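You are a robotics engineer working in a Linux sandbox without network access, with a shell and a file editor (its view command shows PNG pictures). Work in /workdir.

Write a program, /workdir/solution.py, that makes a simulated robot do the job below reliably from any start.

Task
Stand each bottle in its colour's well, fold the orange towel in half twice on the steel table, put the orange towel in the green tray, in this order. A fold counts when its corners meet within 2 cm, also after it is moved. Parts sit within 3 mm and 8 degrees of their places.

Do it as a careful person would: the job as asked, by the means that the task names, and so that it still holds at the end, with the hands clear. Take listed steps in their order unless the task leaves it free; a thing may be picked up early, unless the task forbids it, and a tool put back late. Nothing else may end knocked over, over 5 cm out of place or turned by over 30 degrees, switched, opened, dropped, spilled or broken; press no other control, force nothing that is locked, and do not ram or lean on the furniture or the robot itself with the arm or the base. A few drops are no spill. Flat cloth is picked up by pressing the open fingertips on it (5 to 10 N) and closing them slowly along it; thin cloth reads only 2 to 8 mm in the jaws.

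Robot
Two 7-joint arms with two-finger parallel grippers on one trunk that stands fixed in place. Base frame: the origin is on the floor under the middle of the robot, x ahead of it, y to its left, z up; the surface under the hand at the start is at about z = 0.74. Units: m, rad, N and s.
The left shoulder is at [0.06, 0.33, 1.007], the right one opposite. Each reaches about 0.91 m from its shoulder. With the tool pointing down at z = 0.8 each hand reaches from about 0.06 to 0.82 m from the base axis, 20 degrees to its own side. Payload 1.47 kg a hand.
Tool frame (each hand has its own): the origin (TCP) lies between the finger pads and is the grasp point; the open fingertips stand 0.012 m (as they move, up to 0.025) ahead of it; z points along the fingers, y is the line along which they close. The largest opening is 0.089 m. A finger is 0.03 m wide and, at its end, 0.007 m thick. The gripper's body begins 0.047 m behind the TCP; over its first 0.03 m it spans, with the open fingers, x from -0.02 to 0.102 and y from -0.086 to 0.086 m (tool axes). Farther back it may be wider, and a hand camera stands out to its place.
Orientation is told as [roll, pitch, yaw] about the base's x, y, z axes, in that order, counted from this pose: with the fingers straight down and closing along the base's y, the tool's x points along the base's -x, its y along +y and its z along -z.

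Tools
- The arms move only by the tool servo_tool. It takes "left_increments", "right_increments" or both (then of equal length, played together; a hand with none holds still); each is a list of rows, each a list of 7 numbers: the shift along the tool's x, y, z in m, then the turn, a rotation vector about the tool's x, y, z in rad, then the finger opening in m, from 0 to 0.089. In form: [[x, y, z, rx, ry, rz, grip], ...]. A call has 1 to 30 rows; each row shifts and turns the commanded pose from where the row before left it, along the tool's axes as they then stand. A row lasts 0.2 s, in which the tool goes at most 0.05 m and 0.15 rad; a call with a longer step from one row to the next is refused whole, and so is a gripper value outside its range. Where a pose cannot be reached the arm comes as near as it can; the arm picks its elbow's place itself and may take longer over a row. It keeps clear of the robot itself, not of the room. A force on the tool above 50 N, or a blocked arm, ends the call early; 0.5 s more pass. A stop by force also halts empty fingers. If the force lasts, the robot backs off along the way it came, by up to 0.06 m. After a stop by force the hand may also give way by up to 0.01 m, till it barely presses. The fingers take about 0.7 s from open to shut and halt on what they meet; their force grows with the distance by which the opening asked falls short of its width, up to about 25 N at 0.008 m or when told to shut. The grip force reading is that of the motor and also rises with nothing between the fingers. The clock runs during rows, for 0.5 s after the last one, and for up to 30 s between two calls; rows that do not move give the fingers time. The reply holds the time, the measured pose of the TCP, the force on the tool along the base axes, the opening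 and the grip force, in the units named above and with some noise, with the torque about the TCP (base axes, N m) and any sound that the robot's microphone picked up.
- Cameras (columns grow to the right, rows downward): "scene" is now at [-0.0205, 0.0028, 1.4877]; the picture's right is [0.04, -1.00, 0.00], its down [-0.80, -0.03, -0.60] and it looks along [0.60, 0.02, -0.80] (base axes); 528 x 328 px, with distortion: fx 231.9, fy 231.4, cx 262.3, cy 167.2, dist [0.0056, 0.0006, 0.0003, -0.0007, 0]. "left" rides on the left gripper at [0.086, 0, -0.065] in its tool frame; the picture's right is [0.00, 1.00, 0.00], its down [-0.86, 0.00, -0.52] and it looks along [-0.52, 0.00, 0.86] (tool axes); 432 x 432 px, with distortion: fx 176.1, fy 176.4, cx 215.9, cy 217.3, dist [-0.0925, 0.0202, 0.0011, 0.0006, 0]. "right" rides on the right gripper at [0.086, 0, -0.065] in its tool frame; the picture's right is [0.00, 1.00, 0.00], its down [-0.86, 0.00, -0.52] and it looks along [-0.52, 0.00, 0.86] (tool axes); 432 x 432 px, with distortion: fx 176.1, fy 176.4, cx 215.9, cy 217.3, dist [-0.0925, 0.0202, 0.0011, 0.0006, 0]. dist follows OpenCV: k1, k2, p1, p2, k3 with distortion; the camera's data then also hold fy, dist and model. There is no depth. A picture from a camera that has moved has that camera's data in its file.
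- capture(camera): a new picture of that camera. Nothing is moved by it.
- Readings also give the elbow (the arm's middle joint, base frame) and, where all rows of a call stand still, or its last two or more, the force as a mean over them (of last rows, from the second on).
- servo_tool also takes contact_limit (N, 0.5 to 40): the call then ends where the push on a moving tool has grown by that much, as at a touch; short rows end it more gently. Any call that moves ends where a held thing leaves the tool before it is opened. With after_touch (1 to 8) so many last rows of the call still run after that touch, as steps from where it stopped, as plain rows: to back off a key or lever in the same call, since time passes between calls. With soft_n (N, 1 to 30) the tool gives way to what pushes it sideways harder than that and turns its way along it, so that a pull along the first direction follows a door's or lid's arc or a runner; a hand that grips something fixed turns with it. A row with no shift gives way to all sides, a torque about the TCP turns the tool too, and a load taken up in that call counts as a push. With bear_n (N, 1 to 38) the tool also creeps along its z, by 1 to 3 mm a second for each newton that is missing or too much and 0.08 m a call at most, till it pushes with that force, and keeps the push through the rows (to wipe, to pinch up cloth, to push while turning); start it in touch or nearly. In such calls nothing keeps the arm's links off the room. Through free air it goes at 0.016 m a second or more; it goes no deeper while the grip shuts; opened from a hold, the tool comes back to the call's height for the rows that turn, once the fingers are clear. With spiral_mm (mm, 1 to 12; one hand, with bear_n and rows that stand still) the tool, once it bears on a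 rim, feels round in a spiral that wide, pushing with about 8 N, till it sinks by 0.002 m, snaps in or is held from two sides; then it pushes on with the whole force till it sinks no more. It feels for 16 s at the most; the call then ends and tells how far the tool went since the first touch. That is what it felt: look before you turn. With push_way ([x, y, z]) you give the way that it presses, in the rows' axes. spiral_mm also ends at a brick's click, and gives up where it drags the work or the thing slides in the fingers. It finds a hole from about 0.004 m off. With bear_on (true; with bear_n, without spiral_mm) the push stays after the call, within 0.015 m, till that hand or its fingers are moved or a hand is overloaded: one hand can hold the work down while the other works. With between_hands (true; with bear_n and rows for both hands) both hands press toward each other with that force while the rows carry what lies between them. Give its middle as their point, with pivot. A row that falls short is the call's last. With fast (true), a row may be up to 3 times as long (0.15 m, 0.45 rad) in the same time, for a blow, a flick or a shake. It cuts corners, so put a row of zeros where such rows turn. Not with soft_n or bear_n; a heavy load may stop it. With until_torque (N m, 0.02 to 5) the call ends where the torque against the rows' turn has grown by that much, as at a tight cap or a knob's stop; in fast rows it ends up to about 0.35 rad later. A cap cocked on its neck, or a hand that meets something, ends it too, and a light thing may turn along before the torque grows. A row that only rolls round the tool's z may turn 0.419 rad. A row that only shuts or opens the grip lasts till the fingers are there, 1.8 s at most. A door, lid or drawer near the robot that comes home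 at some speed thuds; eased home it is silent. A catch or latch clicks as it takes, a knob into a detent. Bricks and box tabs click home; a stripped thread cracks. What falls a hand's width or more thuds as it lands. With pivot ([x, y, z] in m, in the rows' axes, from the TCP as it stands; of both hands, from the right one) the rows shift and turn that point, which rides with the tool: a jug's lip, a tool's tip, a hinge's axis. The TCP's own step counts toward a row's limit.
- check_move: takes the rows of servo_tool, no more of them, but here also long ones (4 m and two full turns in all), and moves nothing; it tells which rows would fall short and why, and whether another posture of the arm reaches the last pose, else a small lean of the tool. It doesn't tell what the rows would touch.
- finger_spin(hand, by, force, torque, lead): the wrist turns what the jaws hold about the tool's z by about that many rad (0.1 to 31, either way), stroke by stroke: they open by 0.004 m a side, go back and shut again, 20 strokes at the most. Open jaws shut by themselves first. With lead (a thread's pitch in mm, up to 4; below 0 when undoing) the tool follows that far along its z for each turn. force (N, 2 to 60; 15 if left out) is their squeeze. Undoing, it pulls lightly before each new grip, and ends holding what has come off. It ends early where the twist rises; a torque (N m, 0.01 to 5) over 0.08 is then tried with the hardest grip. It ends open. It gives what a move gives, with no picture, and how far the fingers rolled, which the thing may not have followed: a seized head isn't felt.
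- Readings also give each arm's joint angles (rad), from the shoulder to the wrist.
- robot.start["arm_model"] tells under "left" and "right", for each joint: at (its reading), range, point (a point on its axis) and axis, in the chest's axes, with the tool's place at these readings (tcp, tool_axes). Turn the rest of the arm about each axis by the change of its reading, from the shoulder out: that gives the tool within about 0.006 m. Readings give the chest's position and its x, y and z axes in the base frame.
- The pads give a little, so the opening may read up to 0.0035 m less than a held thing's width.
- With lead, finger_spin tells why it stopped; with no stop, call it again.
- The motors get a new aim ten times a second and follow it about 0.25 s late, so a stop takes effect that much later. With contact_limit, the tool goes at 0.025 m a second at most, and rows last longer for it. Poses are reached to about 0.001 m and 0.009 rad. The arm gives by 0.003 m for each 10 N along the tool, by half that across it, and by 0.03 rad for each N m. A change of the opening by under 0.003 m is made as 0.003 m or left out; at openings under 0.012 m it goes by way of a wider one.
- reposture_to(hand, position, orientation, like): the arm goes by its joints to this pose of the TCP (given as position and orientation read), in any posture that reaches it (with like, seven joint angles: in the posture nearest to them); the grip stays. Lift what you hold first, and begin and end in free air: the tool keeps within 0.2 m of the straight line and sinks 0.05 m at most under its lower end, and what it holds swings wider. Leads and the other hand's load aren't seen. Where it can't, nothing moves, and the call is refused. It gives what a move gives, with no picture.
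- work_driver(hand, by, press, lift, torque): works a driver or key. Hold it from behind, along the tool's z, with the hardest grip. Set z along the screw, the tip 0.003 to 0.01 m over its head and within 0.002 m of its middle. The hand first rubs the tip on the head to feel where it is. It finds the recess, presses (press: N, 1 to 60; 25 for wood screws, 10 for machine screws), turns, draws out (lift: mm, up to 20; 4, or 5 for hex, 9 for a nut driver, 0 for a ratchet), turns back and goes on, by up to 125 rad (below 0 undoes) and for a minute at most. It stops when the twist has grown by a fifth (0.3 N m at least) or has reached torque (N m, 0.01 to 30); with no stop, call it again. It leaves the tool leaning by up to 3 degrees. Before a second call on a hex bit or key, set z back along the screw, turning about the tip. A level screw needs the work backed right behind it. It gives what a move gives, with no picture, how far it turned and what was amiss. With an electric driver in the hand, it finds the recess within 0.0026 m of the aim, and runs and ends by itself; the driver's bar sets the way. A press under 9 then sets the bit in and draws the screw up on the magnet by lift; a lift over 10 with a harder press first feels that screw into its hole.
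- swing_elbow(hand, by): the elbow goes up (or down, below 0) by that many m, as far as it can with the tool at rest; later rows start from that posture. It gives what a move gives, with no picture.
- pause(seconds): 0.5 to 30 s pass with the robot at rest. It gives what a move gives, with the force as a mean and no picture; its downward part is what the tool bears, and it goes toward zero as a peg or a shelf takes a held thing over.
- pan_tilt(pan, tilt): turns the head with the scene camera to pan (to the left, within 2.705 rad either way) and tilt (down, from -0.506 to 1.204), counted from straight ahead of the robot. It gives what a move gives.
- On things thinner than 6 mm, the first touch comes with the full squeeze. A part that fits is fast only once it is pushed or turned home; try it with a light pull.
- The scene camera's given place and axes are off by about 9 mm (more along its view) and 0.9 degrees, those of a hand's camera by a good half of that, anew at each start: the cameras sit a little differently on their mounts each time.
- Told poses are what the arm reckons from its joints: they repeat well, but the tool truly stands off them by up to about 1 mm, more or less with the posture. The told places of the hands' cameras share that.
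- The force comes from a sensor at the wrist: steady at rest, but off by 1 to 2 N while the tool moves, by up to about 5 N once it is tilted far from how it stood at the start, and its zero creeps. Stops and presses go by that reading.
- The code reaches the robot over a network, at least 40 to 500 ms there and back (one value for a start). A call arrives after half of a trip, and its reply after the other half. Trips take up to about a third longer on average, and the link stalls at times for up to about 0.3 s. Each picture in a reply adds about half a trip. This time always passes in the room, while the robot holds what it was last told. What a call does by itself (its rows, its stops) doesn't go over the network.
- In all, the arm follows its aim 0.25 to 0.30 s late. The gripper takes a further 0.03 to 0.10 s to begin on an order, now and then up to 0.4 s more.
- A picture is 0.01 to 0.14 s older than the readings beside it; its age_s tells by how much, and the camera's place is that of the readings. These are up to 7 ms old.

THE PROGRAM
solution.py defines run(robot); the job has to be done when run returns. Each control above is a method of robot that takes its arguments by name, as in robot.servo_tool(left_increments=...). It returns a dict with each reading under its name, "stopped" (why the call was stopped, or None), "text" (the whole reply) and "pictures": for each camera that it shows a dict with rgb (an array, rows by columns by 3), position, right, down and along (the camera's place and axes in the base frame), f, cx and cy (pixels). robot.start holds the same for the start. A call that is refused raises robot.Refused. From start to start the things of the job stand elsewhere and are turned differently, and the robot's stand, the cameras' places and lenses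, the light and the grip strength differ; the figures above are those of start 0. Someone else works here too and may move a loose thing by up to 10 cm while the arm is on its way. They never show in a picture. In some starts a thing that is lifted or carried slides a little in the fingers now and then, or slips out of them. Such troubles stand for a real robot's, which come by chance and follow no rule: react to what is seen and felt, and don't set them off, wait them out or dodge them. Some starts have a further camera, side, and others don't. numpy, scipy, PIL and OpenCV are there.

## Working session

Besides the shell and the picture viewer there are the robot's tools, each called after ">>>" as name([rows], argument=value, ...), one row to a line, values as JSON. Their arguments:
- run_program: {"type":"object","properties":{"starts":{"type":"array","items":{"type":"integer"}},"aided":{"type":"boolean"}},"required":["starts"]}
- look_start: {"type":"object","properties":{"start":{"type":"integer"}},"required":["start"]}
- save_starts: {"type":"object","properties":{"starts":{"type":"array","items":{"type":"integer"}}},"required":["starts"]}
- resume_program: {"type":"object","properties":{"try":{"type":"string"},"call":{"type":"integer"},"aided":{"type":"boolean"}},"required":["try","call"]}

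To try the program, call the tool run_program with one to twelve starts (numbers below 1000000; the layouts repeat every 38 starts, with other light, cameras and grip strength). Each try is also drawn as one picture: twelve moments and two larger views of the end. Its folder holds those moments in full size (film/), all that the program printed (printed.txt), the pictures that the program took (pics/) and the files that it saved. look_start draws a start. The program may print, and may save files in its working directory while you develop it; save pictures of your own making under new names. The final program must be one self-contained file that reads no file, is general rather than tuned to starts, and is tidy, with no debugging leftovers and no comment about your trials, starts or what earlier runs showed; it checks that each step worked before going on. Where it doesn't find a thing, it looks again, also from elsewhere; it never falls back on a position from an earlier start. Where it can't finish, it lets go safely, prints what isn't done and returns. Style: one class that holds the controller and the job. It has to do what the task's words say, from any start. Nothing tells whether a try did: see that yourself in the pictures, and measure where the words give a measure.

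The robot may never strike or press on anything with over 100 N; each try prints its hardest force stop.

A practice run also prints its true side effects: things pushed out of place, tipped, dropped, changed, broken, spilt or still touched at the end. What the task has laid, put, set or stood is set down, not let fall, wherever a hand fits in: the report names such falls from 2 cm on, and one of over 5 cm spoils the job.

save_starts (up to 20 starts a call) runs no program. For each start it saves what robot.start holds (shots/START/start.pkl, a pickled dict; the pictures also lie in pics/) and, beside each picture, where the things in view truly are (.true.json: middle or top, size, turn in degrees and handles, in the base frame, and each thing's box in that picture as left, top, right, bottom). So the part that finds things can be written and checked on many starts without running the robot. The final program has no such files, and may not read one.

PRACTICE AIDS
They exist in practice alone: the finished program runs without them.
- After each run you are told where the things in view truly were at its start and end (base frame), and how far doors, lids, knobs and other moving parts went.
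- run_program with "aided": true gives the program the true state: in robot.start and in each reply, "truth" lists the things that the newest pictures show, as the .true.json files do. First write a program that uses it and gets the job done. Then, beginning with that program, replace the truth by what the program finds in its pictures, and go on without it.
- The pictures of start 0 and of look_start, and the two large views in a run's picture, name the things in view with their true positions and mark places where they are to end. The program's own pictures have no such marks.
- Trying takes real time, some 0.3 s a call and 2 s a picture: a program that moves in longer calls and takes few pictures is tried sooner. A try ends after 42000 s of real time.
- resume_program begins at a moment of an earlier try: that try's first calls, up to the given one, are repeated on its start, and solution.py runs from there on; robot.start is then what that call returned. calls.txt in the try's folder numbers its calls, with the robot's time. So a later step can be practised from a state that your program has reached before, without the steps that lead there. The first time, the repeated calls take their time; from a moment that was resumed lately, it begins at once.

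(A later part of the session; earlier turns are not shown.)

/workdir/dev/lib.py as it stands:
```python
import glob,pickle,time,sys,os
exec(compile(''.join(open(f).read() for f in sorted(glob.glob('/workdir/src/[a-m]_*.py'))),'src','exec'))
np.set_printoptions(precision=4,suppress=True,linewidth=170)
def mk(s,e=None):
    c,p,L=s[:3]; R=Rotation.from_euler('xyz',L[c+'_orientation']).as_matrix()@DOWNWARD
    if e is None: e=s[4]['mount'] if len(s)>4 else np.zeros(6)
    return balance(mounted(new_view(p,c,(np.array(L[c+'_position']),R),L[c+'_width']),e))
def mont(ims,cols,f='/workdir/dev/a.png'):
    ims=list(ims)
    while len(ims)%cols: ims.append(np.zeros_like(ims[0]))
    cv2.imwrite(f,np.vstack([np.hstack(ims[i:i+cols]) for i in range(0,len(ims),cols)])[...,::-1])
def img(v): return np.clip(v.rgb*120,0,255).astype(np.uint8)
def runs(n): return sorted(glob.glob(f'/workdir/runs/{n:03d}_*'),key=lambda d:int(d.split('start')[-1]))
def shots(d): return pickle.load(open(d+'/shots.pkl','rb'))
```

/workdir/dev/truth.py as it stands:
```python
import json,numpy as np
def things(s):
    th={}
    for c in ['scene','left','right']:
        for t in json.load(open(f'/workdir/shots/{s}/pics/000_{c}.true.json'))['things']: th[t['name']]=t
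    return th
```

```bash
cd /workdir; cat src/f_bottles.py
```

```text
    # ------------------------------------------------------------ finding the bottles

    def table_spots(self, step):
        """Places on the table, apart from the rack and what stands behind it."""
        offsets = grid(np.arange(0.01 - TABLE_FRONT, 0.25, step), np.arange(-TABLE_SIDE, TABLE_SIDE, step)).reshape(-1, 2)
        offsets = offsets[(offsets[:, 0] < -0.04) | (abs(offsets[:, 1]) > 0.2)]
        return np.c_[self.rack[:2] + offsets, np.full(len(offsets), TABLE)]

    def survey_bottles(self, thorough=False):
        """Look from more and more places until all bottles outside the wells are found; if thorough, from all."""
        x, y = self.rack[:2]
        rounds = ([("left", x - 0.20, y + 0.22, 0.7), ("left", 0.36, y + 0.40, 0.0),
                   ("left", x - 0.25, y + 0.55, -0.7), ("left", x - 0.05, y + 0.47, 0.0, 0.1)],
                  [("left", x - 0.30, y + 0.05, 0.0), ("left", x - 0.16, y + 0.15, -0.6, 0.2),
                   ("left", x - 0.30, y + 0.25, -1.2)],
                  [("right", x - 0.30, y - 0.10, 0.3), ("right", x - 0.30, y - 0.40, 0.0),
                   ("right", x - 0.16, y - 0.25, 0.0, 0.1)])
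        self.bottles = {k: self.bottles[k] for k in self.seated}
        spots, views = self.table_spots(0.004), []
        for places in rounds:
            self.park(other(places[0][0]))
            views += [self.look_from(*place) for place in places]
            if places is rounds[-1]:
                top = grid(np.arange(-0.032, 0.033, 0.004), np.arange(-0.2, 0.2, 0.004), [0.0]).reshape(-1, 3)
                spots = np.vstack([spots, self.rack[:3] + top])
            elif thorough:
                continue
            for k in sorted(set(range(7)) - set(self.bottles), key=lambda k: k == WHITE):
                free = spots
                for foot, _ in self.bottles.values():
                    free = free[np.hypot(*(free - foot).T[:2]) > 0.02]
                found = find_bottle(views, k, free)
                if found[0] < 0.6:
                    found = max(found, find_bottle(views, k, free, lying=True), key=lambda each: each[0])
                if found[0] > (0.4 if k != WHITE or found[2][2] > 0.7 else 0.55):
                    self.bottles[k] = found[1:]
            if len(self.bottles) == 7:
                break

    def empty_wells(self):
        """The wells in which no bottle is seen to stand, from any of three sides."""
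        empty = set(range(7))
        self.park("left")
        for side in (0.0, -0.12, 0.12):
            view = self.look_from("right", self.rack[0] - 0.3, self.rack[1] + side, lean=LOOK_DOWN + 0.2, z=0.96)
            print("seated", [round(seated_score(view, k, self.well_floor(k)), 2) for k in range(7)])
            empty = {k for k in empty if k not in self.seated or seated_score(view, k, self.well_floor(k)) < 0.2}
            if not empty & self.seated:
                break
        return empty

    # ------------------------------------------------------------ choosing a grasp

    def obstacles(self, without):
        points = [bottle_surface(k, *self.bottles[k]) for k in self.bottles if k != without]
        corners = self.tray.centre + grid([-0.5, 0.5], [-0.5, 0.5]).reshape(-1, 2)[[0, 1, 3, 2, 0]] @ (
            self.tray.size[:, None] * [self.tray.u, self.tray.v])
        rim = [np.linspace(at(a, TRAY_RIM), at(b, TRAY_RIM), 20) for a, b in zip(corners, corners[1:])]
        return np.vstack(points + rim)

    def awkwardness(self, hand, pose, width, obstacles):
        """What speaks against a hand pose: little room to the things round it, or a wrist turned far."""
        place, axes = pose
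        boxes = hand_boxes(width)
        room = box_distance(((obstacles - place) @ axes)[:, None], boxes[:, 0], boxes[:, 1]).min()
        corners = place + box_corners(boxes) @ axes.T - at(self.rack, TABLE)
        rack = box_distance(corners, np.array([-0.04, -0.2, -0.1]), np.array([0.035, 0.2, RACK_TOP - TABLE])).min()
        # The card behind the rack is a tent whose front leans back.
        card = np.minimum(corners[:, 0] - 0.02 - 0.36 * corners[:, 2], 0.36 - abs(corners[:, 1])).max()
        swing = abs(wrap(bearing(axes[:, 1]) + np.pi / 2 - bearing(place - SHOULDER[hand])))
        if room < 0.001 or rack < 0 or corners[:, 2].min() < 0 or swing > 2.5:
            return np.inf
        return 2 * ramp(room, 0.012, 0.001) ** 2 + 60 * max(card, 0) + 0.1 * swing

    def best_stance(self, hand, poses, width, obstacles):
        """The least awkward of these poses that the arm reaches, also raised: (cost, pose), or (inf, None)."""
        costs = [self.awkwardness(hand, pose, width, obstacles) for pose in poses]
        for i in np.argsort(costs):
            place, axes = poses[i]
            if costs[i] < np.inf and self.reaches(hand, poses[i], (place + UP * (CARRY - TABLE), axes)):
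                return costs[i], poses[i]
        return np.inf, None

    def stance_at(self, hand, k, foot, lean, depth=0.015, offset=None):
        """The best way for a leaning hand to be at bottle k standing on `foot`.

        The TCP is `depth` below the bottle's top, or the bottle is in the hand with its foot at `offset`.
        """
        lowest = tip_reach(2 * RADIUS[k]) * np.cos(lean) + 0.016 * abs(np.sin(lean))
        height = max(HEIGHT[k] - depth, WELL_DEPTH + 0.003 + lowest)
        turns = [tool(head, lean) for head in np.radians(np.arange(0, 360, 15))]
        poses = [(foot + UP * height if offset is None else foot - axes @ offset, axes) for axes in turns]
        return self.best_stance(hand, poses, 2 * RADIUS[k] + 0.012, self.obstacles(k))

    def well_floor(self, k):
        return wells_of(self.rack)[k] - UP * WELL_DEPTH

    def ways_into_well(self, k):
        """Each hand and grip that can stand bottle k in its well, the best first: (cost, hand, grip)."""
        ways = [(self.stance_at(hand, k, self.well_floor(k), *grip)[0] + 1.2 * grip[0] + 0.8 * (grip[1] < 0.01), hand, grip)
                for hand in HANDS for grip in GRIPS]
        return sorted(way for way in ways if way[0] < np.inf)

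    def direct_plan(self, k, foot, ways):
        """One hand takes bottle k from `foot` to its well: (cost, hand, grasp, None)."""
        best = (np.inf,)
        for at_well, hand, grip in ways:
            if at_well < best[0]:
                cost, grasp = self.stance_at(hand, k, foot, *grip)
                if cost + at_well < best[0]:
                    best = cost + at_well, hand, grasp, None
        return best

    def shuts_out_neighbour(self, k):
        """Whether bottle k, once in its well, would leave no room to bring in a shorter neighbour."""
        before = self.bottles[k]
        self.bottles[k] = self.well_floor(k), UP
        shut = any(not self.ways_into_well(j) for j in {k - 1, k + 1} & set(range(7)) - self.seated if HEIGHT[j] < HEIGHT[k])
        self.bottles[k] = before
        return shut

    def free_spots(self, k):
        """Bare places on the table where bottle k can be put down for a while."""
        spots = self.table_spots(0.02)
        offsets = spots - self.rack[:3]
        free = (offsets[:, 0] > 0.04 - TABLE_FRONT) & (offsets[:, 0] < -0.1) & (abs(offsets[:, 1]) < TABLE_SIDE - 0.08)
        for patch in (self.towel, self.tray):
            free &= (abs((spots - patch.centre) @ np.array([patch.u, patch.v]).T) - patch.size / 2).max(1) > 0.035
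        things = self.obstacles(k)
        return np.array([spot for spot in spots[free] if np.linalg.norm(things[:, :2] - spot[:2], axis=1).min() > 0.045])

    def staging_plan(self, k, ways):
        """Stand bottle k where it is easier to take to its well: (cost, hand, grasp, spot)."""
        foot, axis = self.bottles[k]
        handy = SHOULDER[ways[0][1]] + 0.4 * AHEAD
        spots = self.free_spots(k).reshape(-1, 3)
        spots = spots[np.linalg.norm(spots - foot, axis=1) > 0.05 * axis[2]]
        spots = spots[np.argsort(np.linalg.norm(spots - handy, axis=1))]
        best = (np.inf,)
        for hand in HANDS:
            if axis[2] > 0.7:
                grasps = [self.stance_at(hand, k, foot, lean) for lean in (0.0, 0.3, 0.6, -0.3)]
            else:
                grasps = [self.best_stance(hand, self.lying_grasps(k, side, lean), 2 * RADIUS[k] + 0.016, self.obstacles(k))
                          for side, lean in ((1, -0.5), (-1, 1.0), (1, -0.3), (-1, 0.9))]
            near = spots[np.linalg.norm(spots - SHOULDER[hand], axis=1) < 0.74]
            for order, (cost, grasp) in enumerate(grasps):
                if cost + 0.3 * order >= best[0]:
                    continue
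                offset, upright = (foot - grasp[0]) @ grasp[1], axis @ grasp[1]
                for spot in near[:90:6]:
                    there = self.stance_at(hand, k, spot, np.arctan2(upright[0], -upright[2]), offset=offset)[0]
                    if there < 1 and self.direct_plan(k, spot, ways)[0] < np.inf:
                        total = cost + there + 0.3 * order + np.linalg.norm(spot - handy)
                        best = min(best, (total, hand, grasp, spot), key=lambda plan: plan[0])
                        break
        return best

    def lying_grasps(self, k, side, lean):
        """Grasps across lying bottle k, with the camera toward its cap (side 1) or toward its foot (side -1)."""
        foot, axis = self.bottles[k]
        lowest = tip_reach(2 * RADIUS[k]) * np.cos(lean) + 0.0165 * abs(np.sin(lean))
        height = foot[2] - RADIUS[k] + lowest + 0.004
        return [(at(foot + axis * (HEIGHT[k] - depth), height), tool(bearing(side * axis), lean)) for depth in (0.022, 0.03)]

    def next_plan(self, tries):
        """Short bottles go first, as their neighbours in the rack would be in the way later: (k, plan)."""
        best = np.inf, None, None
        for rank, k in enumerate(sorted(set(self.bottles) - self.seated, key=lambda k: HEIGHT[k])):
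            extra = 0.7 * rank + 0.5 * max(tries[k] - 2, 0)
            ways = self.ways_into_well(k) if tries[k] < 8 and extra < best[0] else []
            if not ways:
                continue
            plan = self.direct_plan(k, self.bottles[k][0], ways) if self.bottles[k][1][2] > 0.7 else (np.inf,)
            cost = plan[0] - ways[0][0]
            if cost > 1.5:
                staging = self.staging_plan(k, ways)
                if staging[0] + 1.0 + tries[k] < cost or cost == np.inf:
                    plan, cost = staging, staging[0]
            if cost + extra < best[0]:
                best = min(best, (cost + extra + 20 * self.shuts_out_neighbour(k), k, plan), key=lambda each: each[0])
        return best[1:]

    # ------------------------------------------------------------ handling a bottle

    def holds(self, hand, k):
        return abs(self.state[hand + "_width"] - 2 * RADIUS[k] + 0.001) < 0.004

    def bottle_under(self, hand, k):
        """Measure bottle k again from close above; returns whether it is still there."""
        foot, axis = self.bottles[k]
        view = self.look(hand)
        if axis[2] > 0.7:
            score, foot = fit_standing(view, k, foot)
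        else:
            spots = foot + axis * 0.013 + grid(*[np.arange(-0.012, 0.0121, 0.003)] * 2, [-RADIUS[k]]).reshape(-1, 3)
            if k == WHITE:
                spots = spots + axis * (HEIGHT[k] - 0.019)
            score, foot, axis = find_bottle([view], k, spots, lying=True, least_weight=0.01)
        print("under", round(score, 2), foot, axis)
        if score < 0.45 or axis @ self.bottles[k][1] < 0.95:
            return False
        self.bottles[k] = foot, axis
        return True

    def take_bottle(self, hand, k, grasp):
        """Grasp and lift bottle k; returns its foot and axis in the tool's axes, or None."""
        foot, axis = self.bottles[k]
        standing = axis[2] > 0.7
        width = 2 * RADIUS[k] + (0.012 if standing else 0.016)

        def pose(z=None):
            """The grasp, moved along with the latest measure of the bottle."""
            shift = turn(UP * (bearing(self.bottles[k][1]) - bearing(axis)))
            place = self.bottles[k][0] + shift @ (grasp[0] - foot)
            return place if z is None else at(place, z), shift @ grasp[1]

        self.park(other(hand))
        self.travel(hand, grasp)
        for z, opening in ((CARRY + 0.035, OPEN), (grasp[0][2] + 0.042, width))[:1 + standing]:
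            if not (self.go(hand, pose(z), width=opening, speed=0.025, rest=1) and self.bottle_under(hand, k)):
                return None
        if not standing and not self.go(hand, pose(grasp[0][2] + 0.06), width=width, speed=0.025):
            return None
        if self.move(hand, pose(grasp[0][2] + 0.035), pose(), speed=0.005, contact_limit=3):
            return None
        self.play({hand: still(2 * RADIUS[k] + 0.004, 2) + still(2 * RADIUS[k] - 0.002, 2) + still(0.0, 2)})
        if not self.holds(hand, k):
            self.fingers([hand], width + 0.006)
            return None
        (foot, axis), (place, axes) = self.bottles[k], self.pose(hand)
        self.move(hand, (place + UP * 0.01, axes), (place + UP * (CARRY - TABLE), axes), speed=0.025)
        return ((foot - place) @ axes * [1, 0, 1], axis @ axes) if self.holds(hand, k) else None

    def carry_bottle(self, hand, k, held, foot):
        """Bring the held bottle upright over `foot`; returns the hand's axes there, or None."""
        offset, upright = held
        pose = self.stance_at(hand, k, foot, np.arctan2(upright[0], -upright[2]), offset=offset)[1]
        if pose is None:
            return None
        goal = pose[0] + UP * (CARRY + 0.01 - foot[2]), pose[1]
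        place, axes = self.pose(hand)
        self.move(hand, (self.lane(place), axes), (self.lane(goal[0]), goal[1]), speed=0.025, spin=0.12)
        if self.holds(hand, k):
            self.travel(hand, goal)
        return goal[1] if self.holds(hand, k) and self.go(hand, goal, speed=0.025) and self.holds(hand, k) else None

    def let_go_bottle(self, hand, k):
        self.play({hand: still(2 * RADIUS[k] + 0.002, 2) + still(2 * RADIUS[k] + 0.012, 2)})
        place, axes = self.pose(hand)
        self.move(hand, (place + UP * 0.045, axes), (at(place, CARRY + 0.05), axes), speed=0.02)

    def stand_bottle(self, hand, k, held, spot):
        """Set the held bottle down on the table."""
        axes = self.carry_bottle(hand, k, held, spot)
        if axes is None:
            return False
        place = spot - axes @ held[0]
        self.move(hand, (place + UP * 0.035, axes), speed=0.025)
        self.move(hand, (place - UP * 0.015, axes), speed=0.003, contact_limit=2.5)
        if not self.holds(hand, k):
            return False
        self.let_go_bottle(hand, k)
        self.bottles[k] = spot, UP
        return True

    def seat_bottle(self, hand, k, held):
        """Lower the held bottle into its well, feeling for the well if it meets the rim."""
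        axes = self.carry_bottle(hand, k, held, self.well_floor(k))
        if axes is None:
            return False
        well, down = wells_of(self.rack)[k], (-UP @ axes).tolist()

        def sunk():
            place, turned = self.pose(hand)
            return RACK_TOP - (place + turned @ held[0])[2]

        self.move(hand, (well + UP * 0.03 - axes @ held[0], axes), speed=0.02, rest=1)
        self.move(hand, (well - UP * (WELL_DEPTH + 0.008) - axes @ held[0], axes), speed=0.004, contact_limit=3)
        if self.holds(hand, k) and sunk() < 0.006:
            self.fingers([hand], 0.0, bear_n=6, spiral_mm=5, push_way=down)
        if self.holds(hand, k):
            self.fingers([hand], 0.0, rest=5, bear_n=6, push_way=down)
        print("sunk", sunk())
        if not self.holds(hand, k) or sunk() < 0.014:
            return False
        self.let_go_bottle(hand, k)
        self.bottles[k] = self.well_floor(k), UP
        self.seated.add(k)
        return True

    def put_aside(self, hand, k, held):
        """Stand a bottle that is still in the hand on a free spot; returns whether it stands there."""
        self.rise(hand, CARRY + 0.07, speed=0.025)
        spots = self.free_spots(k).reshape(-1, 3)
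        for spot in spots[np.argsort(np.linalg.norm(spots - SHOULDER[hand] - 0.42 * AHEAD, axis=1))][:60:4]:
            if not self.holds(hand, k):
                return False
            if self.stand_bottle(hand, k, held, spot):
                return True
        raise RuntimeError(f"there is no room to put the {NAMES[k]} bottle down")

    def move_bottle(self, k, hand, grasp, spot):
        """Take bottle k to its well, or to `spot`; returns whether it is known where the bottle is afterwards."""
        print(NAMES[k], hand, spot, grasp[0], self.bottles[k])
        held = self.take_bottle(hand, k, grasp)
        if held is None:
            return False
        placed = self.seat_bottle(hand, k, held) if spot is None else self.stand_bottle(hand, k, held, spot)
        return placed or (self.holds(hand, k) and self.put_aside(hand, k, held))

    def rack_the_bottles(self):
        tries = [0] * 7
        for attempt in range(3):
            self.survey_bottles(thorough=attempt > 0)
            k, plan = self.next_plan(tries)
            while plan:
                tries[k] += 1
                if not self.move_bottle(k, *plan[1:]):
                    self.park(plan[1])
                    self.survey_bottles(thorough=tries[k] > 2)
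                k, plan = self.next_plan(tries)
            empty = self.empty_wells()
            if not empty:
                return
            self.seated -= empty
        raise RuntimeError("these bottles are not in their wells: " + ", ".join(NAMES[k] for k in sorted(empty)))
```

```bash
cd /workdir; for d in runs/022_start*; do echo $d; grep RES $d/log.txt | cut -c1-150; done
```

```text
runs/022_start874
## RES inset 0.078
## RES   lifted [-6, 3, -69, -71] w 0.0068 True
## RES pinch D [44, 46, 53, 47] q [73, 77, 76, 75] w 0.0082
## RES   lifted [34, 33, 14, 8] w 0.0071 True
## RES laid kind 1 pic 23 dmax 10 along [6, 5, 6] side [2, 3, 0] z [8, 5, 1]
## RES pinch D [53, 52, 53, 47] q [80, 81, 78, 78] w 0.0082
## RES   lifted [18, 27, 14, 5] w 0.0075 False
## RES laid kind 0 pic 25 dmax 10 along [8, 7, 6] side [-1, 1, -3] z [6, 3, 0]
## RES pinch D [55, 54, 53, 47] q [63, 65, 61, 64] w 0.0136
## RES   lifted [18, 3, -3, -75] w 0.0129 False
## RES laid kind 2 pic 27 dmax 179 along [173, 167, 150] side [49, 42, 35] z [0, -1, -1]
runs/022_start875
## RES inset 0.078
## RES   lifted [0, 12, -72, -74] w 0.0068 True
## RES pinch D [39, 42, 49, 43] q [70, 74, 74, 75] w 0.0083
## RES   lifted [20, 23, 15, 7] w 0.008 True
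## RES laid kind 2 pic 24 dmax 14 along [1, 2, 5] side [5, 6, -1] z [13, 5, 2]
## RES patted kind 2 pic 25 dmax 11 along [0, 2, 5] side [6, 6, 0] z [9, 2, 2]
## RES pinch D [47, 49, 52, 47] q [70, 70, 64, 64] w 0.0068
## RES   lifted [25, 17, 1, -9] w 0.0065 False
## RES laid kind 0 pic 27 dmax 15 along [8, 4, 8] side [6, 4, -2] z [12, 4, 0]
## RES patted kind 0 pic 28 dmax 11 along [8, 3, 8] side [5, 5, -1] z [6, 2, 1]
## RES pinch D [49, 44, 49, 41] q [69, 69, 63, 64] w 0.0048
## RES   lifted [38, 35, 10, 6] w 0.0048 True
## RES laid kind 0 pic 30 dmax 18 along [18, 16, 13] side [0, -7, -9] z [4, 1, 0]
## RES patted kind 0 pic 31 dmax 16 along [16, 15, 13] side [1, -6, -8] z [4, 2, 0]
runs/022_start876
## RES inset 0.078
## RES   lifted [-1, 7, -68, -70] w 0.0072 True
## RES pinch D [38, 42, 51, 46] q [72, 78, 77, 77] w 0.0068
## RES   lifted [24, 28, 14, 10] w 0.0068 True
## RES laid kind 2 pic 24 dmax 24 along [-6, -3, 8] side [3, 5, -4] z [19, 7, 0]
## RES patted kind 2 pic 25 dmax 14 along [-3, -3, 9] side [3, 5, -3] z [5, 3, 0]
## RES pinch D [38, 38, 50, 41] q [81, 83, 75, 78] w 0.0068
## RES   lifted [23, 25, 5, 0] w 0.0065 False
## RES laid kind 2 pic 27 dmax 22 along [-1, -5, 15] side [0, 2, -6] z [4, 2, 0]
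## RES patted kind 2 pic 28 dmax 22 along [-1, -5, 15] side [0, 2, -6] z [4, 2, 0]
runs/022_start877
## RES inset 0.066
## RES   lifted [-5, 5, -69, -71] w 0.0068 True
## RES pinch D [40, 44, 52, 46] q [59, 65, 63, 64] w 0.0096
## RES   lifted [33, 33, 11, 3] w 0.0075 True
## RES laid kind 0 pic 23 dmax 15 along [-3, -3, 5] side [6, 7, 0] z [13, 10, 1]
## RES patted kind 0 pic 24 dmax 9 along [-2, -2, 5] side [3, 5, -1] z [5, 4, 2]
## RES pinch D [45, 45, 52, 47] q [67, 69, 63, 64] w 0.0073
## RES   lifted [28, 33, 15, 0] w 0.0068 True
## RES laid kind 0 pic 26 dmax 17 along [1, 2, 6] side [6, 5, -3] z [14, 10, 0]
## RES patted kind 0 pic 27 dmax 8 along [1, 0, 6] side [5, 4, 0] z [5, 3, 1]
## RES pinch D [48, 47, 53, 47] q [75, 74, 70, 70] w 0.0073
## RES   lifted [29, 30, 16, -7] w 0.0068 True
## RES laid kind 1 pic 29 dmax 13 along [5, 3, 6] side [5, 3, -3] z [10, 7, 0]
## RES patted kind 1 pic 30 dmax 12 along [4, 2, 5] side [10, 8, 2] z [5, 2, 2]
runs/022_start889
## RES inset 0.066
## RES   lifted [-6, 6, -72, -74] w 0.0064 True
## RES pinch D [41, 43, 53, 47] q [60, 66, 65, 65] w 0.0076
## RES   lifted [33, 34, 9, 2] w 0.0071 True
## RES laid kind 1 pic 24 dmax 17 along [0, 1, 6] side [2, 3, -2] z [17, 13, 1]
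## RES patted kind 1 pic 25 dmax 5 along [2, 1, 5] side [1, 3, 0] z [5, 4, 2]
## RES pinch D [43, 42, 46, 41] q [79, 81, 78, 78] w 0.0076
## RES   lifted [39, 35, 17, 2] w 0.0076 True
## RES laid kind 0 pic 27 dmax 10 along [8, 7, 7] side [-1, -1, -3] z [6, 3, 0]
## RES pinch D [55, 54, 54, 47] q [63, 63, 61, 64] w 0.0148
## RES   lifted [34, 25, 18, -3] w 0.0144 False
## RES laid kind 1 pic 29 dmax 13 along [11, 9, 8] side [-7, -8, -9] z [4, 3, 1]
## RES patted kind 1 pic 30 dmax 14 along [12, 10, 9] side [-6, -8, -9] z [4, 3, 1]
runs/022_start897
## RES inset 0.072
## RES   lifted [-4, 9, -69, -71] w 0.0068 True
## RES pinch D [41, 45, 51, 45] q [68, 73, 70, 70] w 0.0076
## RES   lifted [33, 34, 20, 13] w 0.0072 True
## RES laid kind 1 pic 24 dmax 10 along [3, 3, 5] side [6, 8, -1] z [8, 4, 2]
## RES pinch D [44, 44, 46, 41] q [84, 86, 77, 78] w 0.0084
## RES   lifted [27, 28, 17, 5] w 0.008 False
## RES laid kind 1 pic 26 dmax 14 along [6, 5, 6] side [6, 7, -3] z [10, 3, 0]
## RES patted kind 1 pic 27 dmax 10 along [6, 5, 7] side [6, 7, -3] z [6, 3, 0]
## RES pinch D [53, 52, 54, 47] q [84, 85, 75, 78] w 0.008
## RES   lifted [20, 36, 20, 2] w 0.0076 False
## RES laid kind 2 pic 29 dmax 11 along [7, 5, 7] side [4, 5, -7] z [5, 2, 0]
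## RES patted kind 2 pic 30 dmax 11 along [6, 5, 6] side [4, 5, -7] z [5, 2, 0]
runs/022_start903
## RES inset 0.078
## RES   lifted [-1, 9, -68, -70] w 0.0057 True
## RES pinch D [41, 47, 51, 44] q [70, 76, 78, 75] w 0.0108
## RES   lifted [27, 34, 14, 7] w 0.0084 True
## RES laid kind 2 pic 24 dmax 21 along [-1, 1, 6] side [12, 15, 4] z [18, 8, 4]
## RES patted kind 2 pic 25 dmax 23 along [-1, 1, 6] side [21, 23, 13] z [5, 1, 0]
runs/022_start910
## RES inset 0.072
## RES   lifted [-3, 8, -69, -70] w 0.0062 True
## RES pinch D [40, 46, 50, 44] q [65, 70, 68, 66] w 0.0051
## RES   lifted [38, 46, 32, 14] w 0.0051 True
## RES laid kind 0 pic 23 dmax 33 along [8, 12, 14] side [23, 23, 15] z [23, 14, 3]
## RES patted kind 0 pic 24 dmax 29 along [4, 6, 9] side [29, 28, 20] z [4, 0, 0]
runs/022_start911
## RES inset 0.066
## RES   lifted [-5, 5, -69, -71] w 0.0068 True
## RES pinch D [42, 46, 53, 47] q [60, 65, 62, 61] w 0.008
## RES   lifted [38, 37, 13, -1] w 0.0076 True
## RES laid kind 2 pic 23 dmax 15 along [6, 6, 5] side [2, 4, -1] z [14, 7, 0]
## RES patted kind 2 pic 24 dmax 9 along [7, 7, 6] side [4, 7, 2] z [5, 3, 2]
## RES pinch D [48, 48, 47, 41] q [74, 77, 72, 70] w 0.008
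## RES   lifted [28, 26, 19, -10] w 0.0076 False
## RES laid kind 2 pic 26 dmax 15 along [10, 8, 10] side [-5, -3, -12] z [3, 1, 1]
## RES patted kind 2 pic 27 dmax 16 along [10, 8, 11] side [-5, -3, -12] z [3, 2, 1]
## RES pinch D [51, 49, 52, 41] q [59, 61, 52, 64] w 0.0128
## RES   lifted [40, 21, 13, 4] w 0.0076 True
## RES laid kind 0 pic 29 dmax 13 along [13, 11, 8] side [-4, -4, -11] z [3, 1, 0]
## RES patted kind 0 pic 30 dmax 13 along [13, 12, 8] side [-4, -3, -11] z [5, 3, 1]
runs/022_start912
## RES inset 0.072
## RES   lifted [-4, 7, -69, -71] w 0.0065 True
## RES pinch D [41, 46, 52, 46] q [65, 70, 69, 69] w 0.0077
## RES   lifted [27, 29, 16, 7] w 0.0077 True
## RES laid kind 0 pic 23 dmax 9 along [6, 5, 5] side [4, 6, 1] z [6, 4, 2]
## RES pinch D [53, 52, 52, 47] q [74, 76, 71, 70] w 0.0149
## RES   lifted [31, 19, 13, -71] w 0.0149 False
## RES laid kind 2 pic 25 dmax 231 along [155, 150, 156] side [172, 171, 163] z [4, 1, 0]
runs/022_start948
## RES inset 0.072
## RES   lifted [-5, 5, -71, -72] w 0.0071 True
## RES pinch D [41, 46, 53, 47] q [64, 71, 70, 68] w 0.0104
## RES   lifted [31, 30, 17, 6] w 0.008 True
## RES laid kind 0 pic 23 dmax 11 along [-1, -1, 4] side [10, 11, 3] z [6, 4, 2]
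## RES patted kind 0 pic 24 dmax 10 along [0, 1, 5] side [10, 10, 3] z [4, 2, 2]
## RES pinch D [41, 42, 46, 41] q [74, 74, 67, 64] w 0.008
## RES   lifted [29, 34, 19, 10] w 0.0076 True
## RES laid kind 2 pic 26 dmax 17 along [3, 4, 4] side [12, 10, 2] z [13, 10, 1]
## RES patted kind 2 pic 27 dmax 11 along [5, 4, 5] side [10, 9, 2] z [4, 3, 2]
## RES pinch D [46, 45, 46, 41] q [88, 87, 80, 78] w 0.0084
## RES   lifted [36, 20, 13, 3] w 0.0084 False
## RES laid kind 1 pic 29 dmax 13 along [7, 4, 6] side [9, 8, -2] z [7, 3, 1]
## RES patted kind 1 pic 30 dmax 12 along [7, 4, 6] side [9, 8, -2] z [5, 3, 1]
runs/022_start949
## RES inset 0.078
## RES   lifted [-5, 3, -70, -72] w 0.0066 True
## RES pinch D [42, 45, 50, 43] q [71, 75, 73, 73] w 0.0082
## RES   lifted [38, 32, 13, 7] w 0.007 True
## RES laid kind 0 pic 23 dmax 10 along [5, 4, 6] side [3, 5, -1] z [9, 5, 1]
## RES pinch D [52, 51, 53, 47] q [81, 83, 77, 78] w 0.0117
## RES   lifted [32, 24, 14, -9] w 0.007 False
## RES laid kind 0 pic 25 dmax 11 along [8, 9, 9] side [1, 0, -7] z [5, 3, 1]
## RES patted kind 0 pic 26 dmax 12 along [9, 9, 10] side [1, 0, -7] z [5, 3, 1]
## RES pinch D [56, 56, 57, 47] q [71, 70, 63, 70] w 0.0082
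## RES   lifted [20, 18, 10, 2] w 0.0074 True
## RES laid kind 1 pic 28 dmax 17 along [16, 14, 9] side [-5, -4, -9] z [2, 0, 0]
## RES patted kind 1 pic 29 dmax 17 along [17, 15, 10] side [-3, -2, -8] z [5, 3, 1]
```

```bash
cd /workdir; grep -h "in tray" runs/021_start*/log.txt | cut -c1-150; echo; grep -h "## towel" runs/022_start*/log.txt | awk 'NR%3==0' | cut -c1-120; cat dev/plan.py; sed -n 1,200p dev/mock.py | head -120
```

```text
## in tray [0.2059 0.1415] 0.9757363074999499 [-0.0994 -0.0884] [0.1237 0.0816]
## in tray [0.2163 0.1371] 0.9764764960270529 [-0.0966 -0.075 ] [0.1231 0.0829]
## in tray [0.2058 0.1428] 0.979417812943006 [-0.0975 -0.0748] [0.116  0.0746]
## in tray [0.2079 0.1412] 0.976111076506967 [-0.0976 -0.0826] [0.1323 0.083 ]
## in tray [0.2098 0.1404] 0.9762886037811994 [-0.0972 -0.0821] [0.1285 0.0797]
## in tray [0.2093 0.1405] 0.975085519665252 [-0.0916 -0.0771] [0.129  0.0796]
## in tray [0.2092 0.1445] 0.9757818123077083 [-0.1022 -0.0709] [0.1152 0.0868]
## in tray [0.2187 0.1823] 0.895917585657204 [-0.1298 -0.0613] [0.1141 0.1512]
## in tray [0.2157 0.1924] 0.898916749381025 [-0.1233 -0.1018] [0.1216 0.1225]
## in tray [0.2225 0.1874] 0.8980372177616964 [-0.1267 -0.1055] [0.1171 0.1218]
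## in tray [0.2065 0.143 ] 0.9804954906215421 [-0.0946 -0.0671] [0.1226 0.0825]
## in tray [0.2192 0.1369] 0.9783605120880521 [-0.0907 -0.0829] [0.1317 0.0739]
## in tray [0.2068 0.1436] 0.9810422123569618 [-0.0954 -0.0766] [0.1222 0.0719]
## in tray [0.2081 0.1424] 0.973376637876531 [-0.105  -0.0901] [0.1246 0.082 ]

## towel [0.4091 0.0732 0.74  ] [0.1416 0.2107] 0.9797984654253183
## towel [ 0.4124 -0.0368  0.74  ] [0.1408 0.2125] 0.9803222129576412
## towel [0.4122 0.065  0.74  ] [0.1402 0.2112] 0.9832425563332031
## towel [0.4109 0.0079 0.74  ] [0.1409 0.2115] 0.9803395557311403
## towel [ 0.4102 -0.0286  0.74  ] [0.1412 0.2126] 0.9826283666263709
## towel [0.4054 0.021  0.74  ] [0.1424 0.2107] 0.9799325998646313
## towel [0.5075 0.0871 0.74  ] [0.139  0.2113] 0.9801592688534319
## towel [0.4612 0.0582 0.74  ] [0.1416 0.21  ] 0.9818547874391785
## towel [0.412  0.0035 0.74  ] [0.1408 0.2098] 0.9795674645275424
## towel [0.4101 0.0735 0.74  ] [0.1398 0.2107] 0.9808266681527285
## towel [0.4622 0.0525 0.74  ] [0.1396 0.2106] 0.9806906975043288
## towel [0.4114 0.015  0.74  ] [0.1415 0.21  ] 0.9811490076374756
from lib import *
from truth import things
def setup(s):
    d=pickle.load(open(f'/workdir/shots/{s}/start.pkl','rb')); th=things(s); j=Job(SimpleNamespace(start=d))
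    tb=th['steel table']['top']; j.rack=np.array([tb[0],tb[1],RACK_TOP,0]); C=np.array(th['orange towel']['own_corners']); u=unit(at(C[1]+C[2]-C[0]-C[3],0))
    j.towel=SimpleNamespace(centre=at(C.mean(0),TABLE),u=u,v=np.cross(UP,u),size=TOWEL+.005)
    a=wrap(np.radians(th['tray']['yaw']+90),np.pi); u=level(a); v=np.cross(UP,u); c=at(th['tray']['top'],TABLE)
    K=[c+i*.14*u+k*.11*v for i,k in((-1,-1),(1,-1),(1,1),(-1,1),(-1,-1))]
    j.tray=SimpleNamespace(centre=c,u=u,v=v,size=TRAY,border=np.vstack([np.linspace(a,b,50) for a,b in zip(K,K[1:])]))
    for k,n in enumerate(NAMES):
        if n+' care bottle' in th: j.bottles[k]=at(th[n+' care bottle']['centre'],TABLE),UP
    return j
if __name__=='__main__':
  for s in map(int,sys.argv[1:]):
    j=setup(s); t=time.time(); tries=[0]*7; out=[]
    while not os.environ.get('NB'):
        k,plan=j.next_plan(tries)
        if k is None: break
        tries[k]+=1; c,h,g,spot=plan; lean=np.arcsin(g[1][2,0])
        out.append('%s%s%d:%.1f%s'%(NAMES[k][:2],h[0].upper(),round(lean*100),c,'' if spot is None else '>S'))
        if spot is None: j.seated.add(k); j.bottles[k]=j.well_floor(k),UP
        else: j.bottles[k]=spot,UP
    p=j.strip_place(); inner=p+AHEAD*.08+LEFT*(.215-.052); ok=j.reaches('right',inner_tip_at(inner+UP*.006,tool(0),LEFT,.3,.012),spare=.005)
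    f2=[j.flipping_hand(p+AHEAD*.07,AHEAD,.012) or '-']
    ax=tool(bearing(j.tray.v))
    Q=[(j.over_tray(-.1,HANG+.08)[0],ax),j.over_tray(0,HANG+.08),j.over_tray(.115,HANG+.05),j.over_tray(.115,HANG),j.over_tray(.065,HANG-.02),j.over_tray(-.053,.02)]
    tr=''.join(str(int(j.reaches('right',q,spare=0))) for q in Q)+' '+str([round(np.linalg.norm(q[0]-q[1][:,2]*.25-SHOULDER['right']),2) for q in Q])+str(j.tray.centre[:2].round(2))+'%.0f'%np.degrees(bearing(j.tray.u))
    print(s,len(j.seated),len(j.bottles),' '.join(out),'%.0fs'%(time.time()-t),'y%.2f'%p[1],''.join(f2),'' if ok else 'RELAY',tr,flush=True)
"""Crude stand-in robot: catches coding errors only. usage: mock.py layout [events]"""
import sys,os,pickle,colorsys,numpy as np
os.makedirs('/tmp/mock',exist_ok=True); sys.path.insert(0,'/workdir/dev')
from truth import things
TH=things(int(sys.argv[1])); EV=dict(a.split('=') for a in sys.argv[2:]); os.chdir('/tmp/mock')
exec(compile(open('/workdir/solution.py').read(),'/workdir/solution.py','exec'))
COL=np.array([[170,25,20],[200,165,20],[40,90,200],[40,140,45],[225,225,222],[115,45,170],[220,90,135]],float)
class Mock:
    class Refused(Exception): pass
    def __init__(s):
        s.start=pickle.load(open(f'/workdir/shots/{sys.argv[1]}/start.pkl','rb')); s.t=0; s.n={}
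        s.P={h:(np.array(s.start[h+'_position']),Rotation.from_euler('xyz',s.start[h+'_orientation']).as_matrix()@DOWNWARD) for h in HANDS}
        s.w={h:OPEN for h in HANDS}; s.held={}; s.cloth=set()
        tb=TH['steel table']['top']; s.rack=np.array([tb[0],tb[1],RACK_TOP,0]); s.wells=wells_of(s.rack)
        s.B={k:(at(TH[n+' care bottle']['centre'],TABLE),UP) for k,n in enumerate(NAMES)}
        C=np.array(TH['orange towel']['own_corners']); s.towel=[at(C.mean(0),TABLE),unit(at(C[1]+C[2]-C[0]-C[3],0)),TOWEL.copy()]
        s.towel[0][0]=min(s.towel[0][0],tb[0]-.2)
        s.tray=[at(TH['tray']['top'],TABLE),level(wrap(np.radians(TH['tray']['yaw']+90),np.pi)),TRAY]
        s.pic=s.start['pictures']['left']; p=s.pic
        K=np.array([[p['f'],0,p['cx']],[0,p['fy'],p['cy']],[0,0,1]]); px=grid(np.arange(432.),np.arange(432.))[...,::-1].reshape(-1,1,2).copy()
        s.rays=np.c_[cv2.undistortPointsIter(px,K,np.array(p['dist']),None,None,(1,12,0)).reshape(-1,2),np.ones(432*432)]
    def event(s,name):
        s.n[name]=s.n.get(name,0)+1; return str(s.n[name]) in EV.get(name,'').split(',')
    def truth(s):
        c,u,z=s.towel; v=np.cross(UP,u)
        return [dict(name=NAMES[k]+' care bottle',centre=(f+a*HEIGHT[k]/2).tolist(),tilt=np.degrees(np.arccos(np.clip(a[2],-1,1)))) for k,(f,a) in s.B.items()]+[dict(name='orange towel',own_corners=[(c+u*z[0]/2+v*z[1]/2).tolist()]*4)]
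    def reply(s,stop=None):
        d={'clock':s.t,'stopped':stop,'text':'','truth':s.truth(),'pictures':{}}
        for h,(p,R) in s.P.items():
            d.update({h+'_position':p.round(4).tolist(),h+'_orientation':Rotation.from_matrix(R@DOWNWARD).as_euler('xyz').tolist(),h+'_width':s.w[h],h+'_ft_force':[0,0,0],h+'_moment':[0,0,0],h+'_gripper_force':25*(h in s.held),h+'_joint angles':[0]*7})
        return d
    def floor(s,k,f):
        if np.hypot(*(f-s.wells[k])[:2])<.002: return RACK_TOP-WELL_DEPTH
        return RACK_TOP if abs(f[0]-s.rack[0])<.04 and abs(f[1]-s.rack[1])<.2 else TABLE
    def put(s,h,p,R):
        stop=None
        if h in s.held:
            k,o,a=s.held[h]; f=p+R@o; gap=s.floor(k,f)-f[2]
            if gap>5e-4: p=p+UP*gap; stop='force'
            s.B[k]=p+R@o,R@a
        elif p[2]+R[2,2]*tip_reach(s.w[h])<TABLE-.002: p=at(p,TABLE-R[2,2]*tip_reach(s.w[h])); stop='force'
        s.P[h]=p,R; return stop
    def servo_tool(s,**k):
        rows={h:k[h+'_increments'] for h in HANDS if h+'_increments' in k}; stop=None
        assert len({len(r) for r in rows.values()})==1
        for h,rs in rows.items():
            assert 1<=len(rs)<=30
            for r in rs:
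                assert np.isfinite(r).all() and np.linalg.norm(r[:3])<=.05 and np.linalg.norm(r[3:6])<=.15 and 0<=r[6]<=.089,r
                p,R=s.P[h]; s.t+=.2; stop=s.put(h,p+R@r[:3],R@turn(r[3:6])); p,R=s.P[h]
                if h in s.held:
                    b=s.held[h][0]
                    if r[6]>2*RADIUS[b]:
                        del s.held[h]; f,a=s.B[b]; assert f[2]-s.floor(b,f)<.004,'DROPPED'; s.B[b]=at(f,s.floor(b,f)),UP
                else:
                    for b,(f,a) in s.B.items():
                        o,ax=(f-p)@R,a@R
                        if r[6]<2*RADIUS[b]<=s.w[h]+1e-6 and np.linalg.norm(np.cross(o,ax))<.023 and 0<-o@ax<HEIGHT[b]+.005: s.held[h]=b,o*[1,0,1],ax
                if r[6]<.002 and h not in s.held and p[2]<.78 and s.w[h]>.01 and not s.event('miss'): s.cloth.add(h)
                if r[6]>.01: s.cloth.discard(h)
                s.w[h]=2*RADIUS[s.held[h][0]] if h in s.held else .007 if h in s.cloth else r[6]
                if stop and 'bear_n' not in k: break
                stop=None
            if 'spiral_mm' in k and h in s.held:
                b=s.held[h][0]; d=s.wells[b]-s.B[b][0]
                if np.hypot(*d[:2])<.005: s.put(h,s.P[h][0]+d-UP*.03,s.P[h][1])
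            if h not in s.held and s.P[h][0][2]<.9:
                for b,(f,a) in s.B.items():
                    if np.hypot(*(f-s.P[h][0])[:2])<.02 and f[2]<TABLE+.001 and s.event('move'): s.B[b]=f+[-.03,.03,0],a
        return s.reply(stop)
    def reposture_to(s,hand,position,orientation,like=None):
        s.t+=3; R=Rotation.from_euler('xyz',orientation).as_matrix()@DOWNWARD
        if like is None: print('REFUSED',hand,position); raise s.Refused()
        if hand in s.held:
            k,o,a=s.held[hand]
            if s.event('slide'): T=turn([0,.15,0]); s.held[hand]=k,T@(o-a*.008),T@a
            if s.event('drop'):
                del s.held[hand]; s.w[hand]=0; s.B[k]=at(s.B[k][0]+[-.02,0.02,0],TABLE+RADIUS[k]),level(float(EV.get('yaw',1))); return s.reply('held thing left')
        s.put(hand,np.array(position),R); return s.reply()
    def pause(s,seconds): return s.reply()
    def capture(s,camera):
        p,R=s.P[camera]; o=p+R@CAMERA; A=R@np.array([[0,1,0],[-.8572,0,-.515],[-.515,0,.8572]]).T; d=s.rays@A.T
        im=np.full((len(d),3),120.); dz=np.minimum(d[:,2],-1e-3); depth=(TABLE-o[2])/dz
        def plane(z): t=(z-o[2])/dz; return t,o+d*t[:,None]
        for (c,u,size),z,col in((s.tray,TRAY_RIM,[105,135,85]),(s.towel,TABLE+.003,[230,105,40])):
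            if s.cloth and col[0]>200 and size[0]<.2 and (size[1]<.3 or abs(p[1]-c[1]+.1)<.08): continue
            t,X=plane(z); im[(abs((X-c)@np.array([u,np.cross(UP,u)]).T)<size/2).all(1)]=col
        t,X=plane(RACK_TOP); m=(abs(X-s.rack[:3])[:,:2]<[.033,.195]).all(1); im[m]=60; depth[m]=t[m]
        for k,w in enumerate(s.wells):
            r=np.linalg.norm(X-w,axis=1); im[r<RADIUS[k]+RING]=COL[k]; im[r<RADIUS[k]+.0005]=25
        for k,(f,a) in s.B.items():
            c=f+a*HEIGHT[k]/2-o; I=np.where(np.linalg.norm(np.cross(d,c),axis=1)<.055*np.linalg.norm(d,axis=1))[0]; D=d[I]; q=o-f
            Dp,qp=D-np.outer(D@a,a),q-(q@a)*a
            for r,lo,hi in((RADIUS[k],0,HEIGHT[k]-.015),(CAP[k],HEIGHT[k]-.015,HEIGHT[k])):
                AA=(Dp*Dp).sum(1); BB=Dp@qp; disc=BB*BB-AA*(qp@qp-r*r); t=(-BB-np.sqrt(abs(disc)))/AA; h=q@a+t*(D@a)
                hits=[(t,(disc>0)&(h>lo)&(h<hi),h)]
                for e in(lo,hi): t=(e-q@a)/(D@a+1e-12); hits.append((t,np.linalg.norm(qp+Dp*t[:,None],axis=1)<r,0*t+e))
                for t,m,h in hits:
                    m=m&(t>0)&(t<depth[I]); depth[I[m]]=t[m]
                    im[I[m]]=35 if lo else np.where(((h[m]>.027)&(h[m]<HEIGHT[k]-.026))[:,None],215,COL[k])
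        rgb=np.clip(cv2.GaussianBlur(im.reshape(432,432,3),(0,0),.7)+np.random.randn(432,432,3)*2,0,255).astype(np.uint8)
        return {'pictures':{camera:{**s.pic,'rgb':rgb,'position':o,'right':A[:,0],'down':A[:,1],'along':A[:,2]}},'truth':s.truth()}
M=Mock()
def hook(name,after):
    old=getattr(Job,name)
    def new(self,*a,**k):
        n=M.n.get('miss',0); r=old(self,*a,**k)
        if not set(map(str,range(n+1,M.n.get('miss',0)+1)))&set(EV.get('miss','').split(',')): after(self,*a)
        return r
    setattr(Job,name,new)
hook('first_fold',lambda j: setattr(M,'towel',[j.strip_place()+AHEAD*.07,AHEAD,TOWEL/[2,1]]))
hook('second_fold',lambda j: setattr(M,'towel',[M.towel[0]+LEFT*.1,AHEAD,TOWEL/2]))
hook('lay_packet',lambda j: setattr(M,'towel',[j.tray.centre,j.tray.v,TOWEL/2]))
hook('drag_towel',lambda j,h,p,d,ax: setattr(M,'towel',[M.towel[0]+d,*M.towel[1:]]))
run(M)
sys.stdout.write('seated %s t=%.0f\n'%([int(np.linalg.norm(M.B[k][0]-M.wells[k]+UP*WELL_DEPTH)<.003) for k in range(7)],M.t))
```

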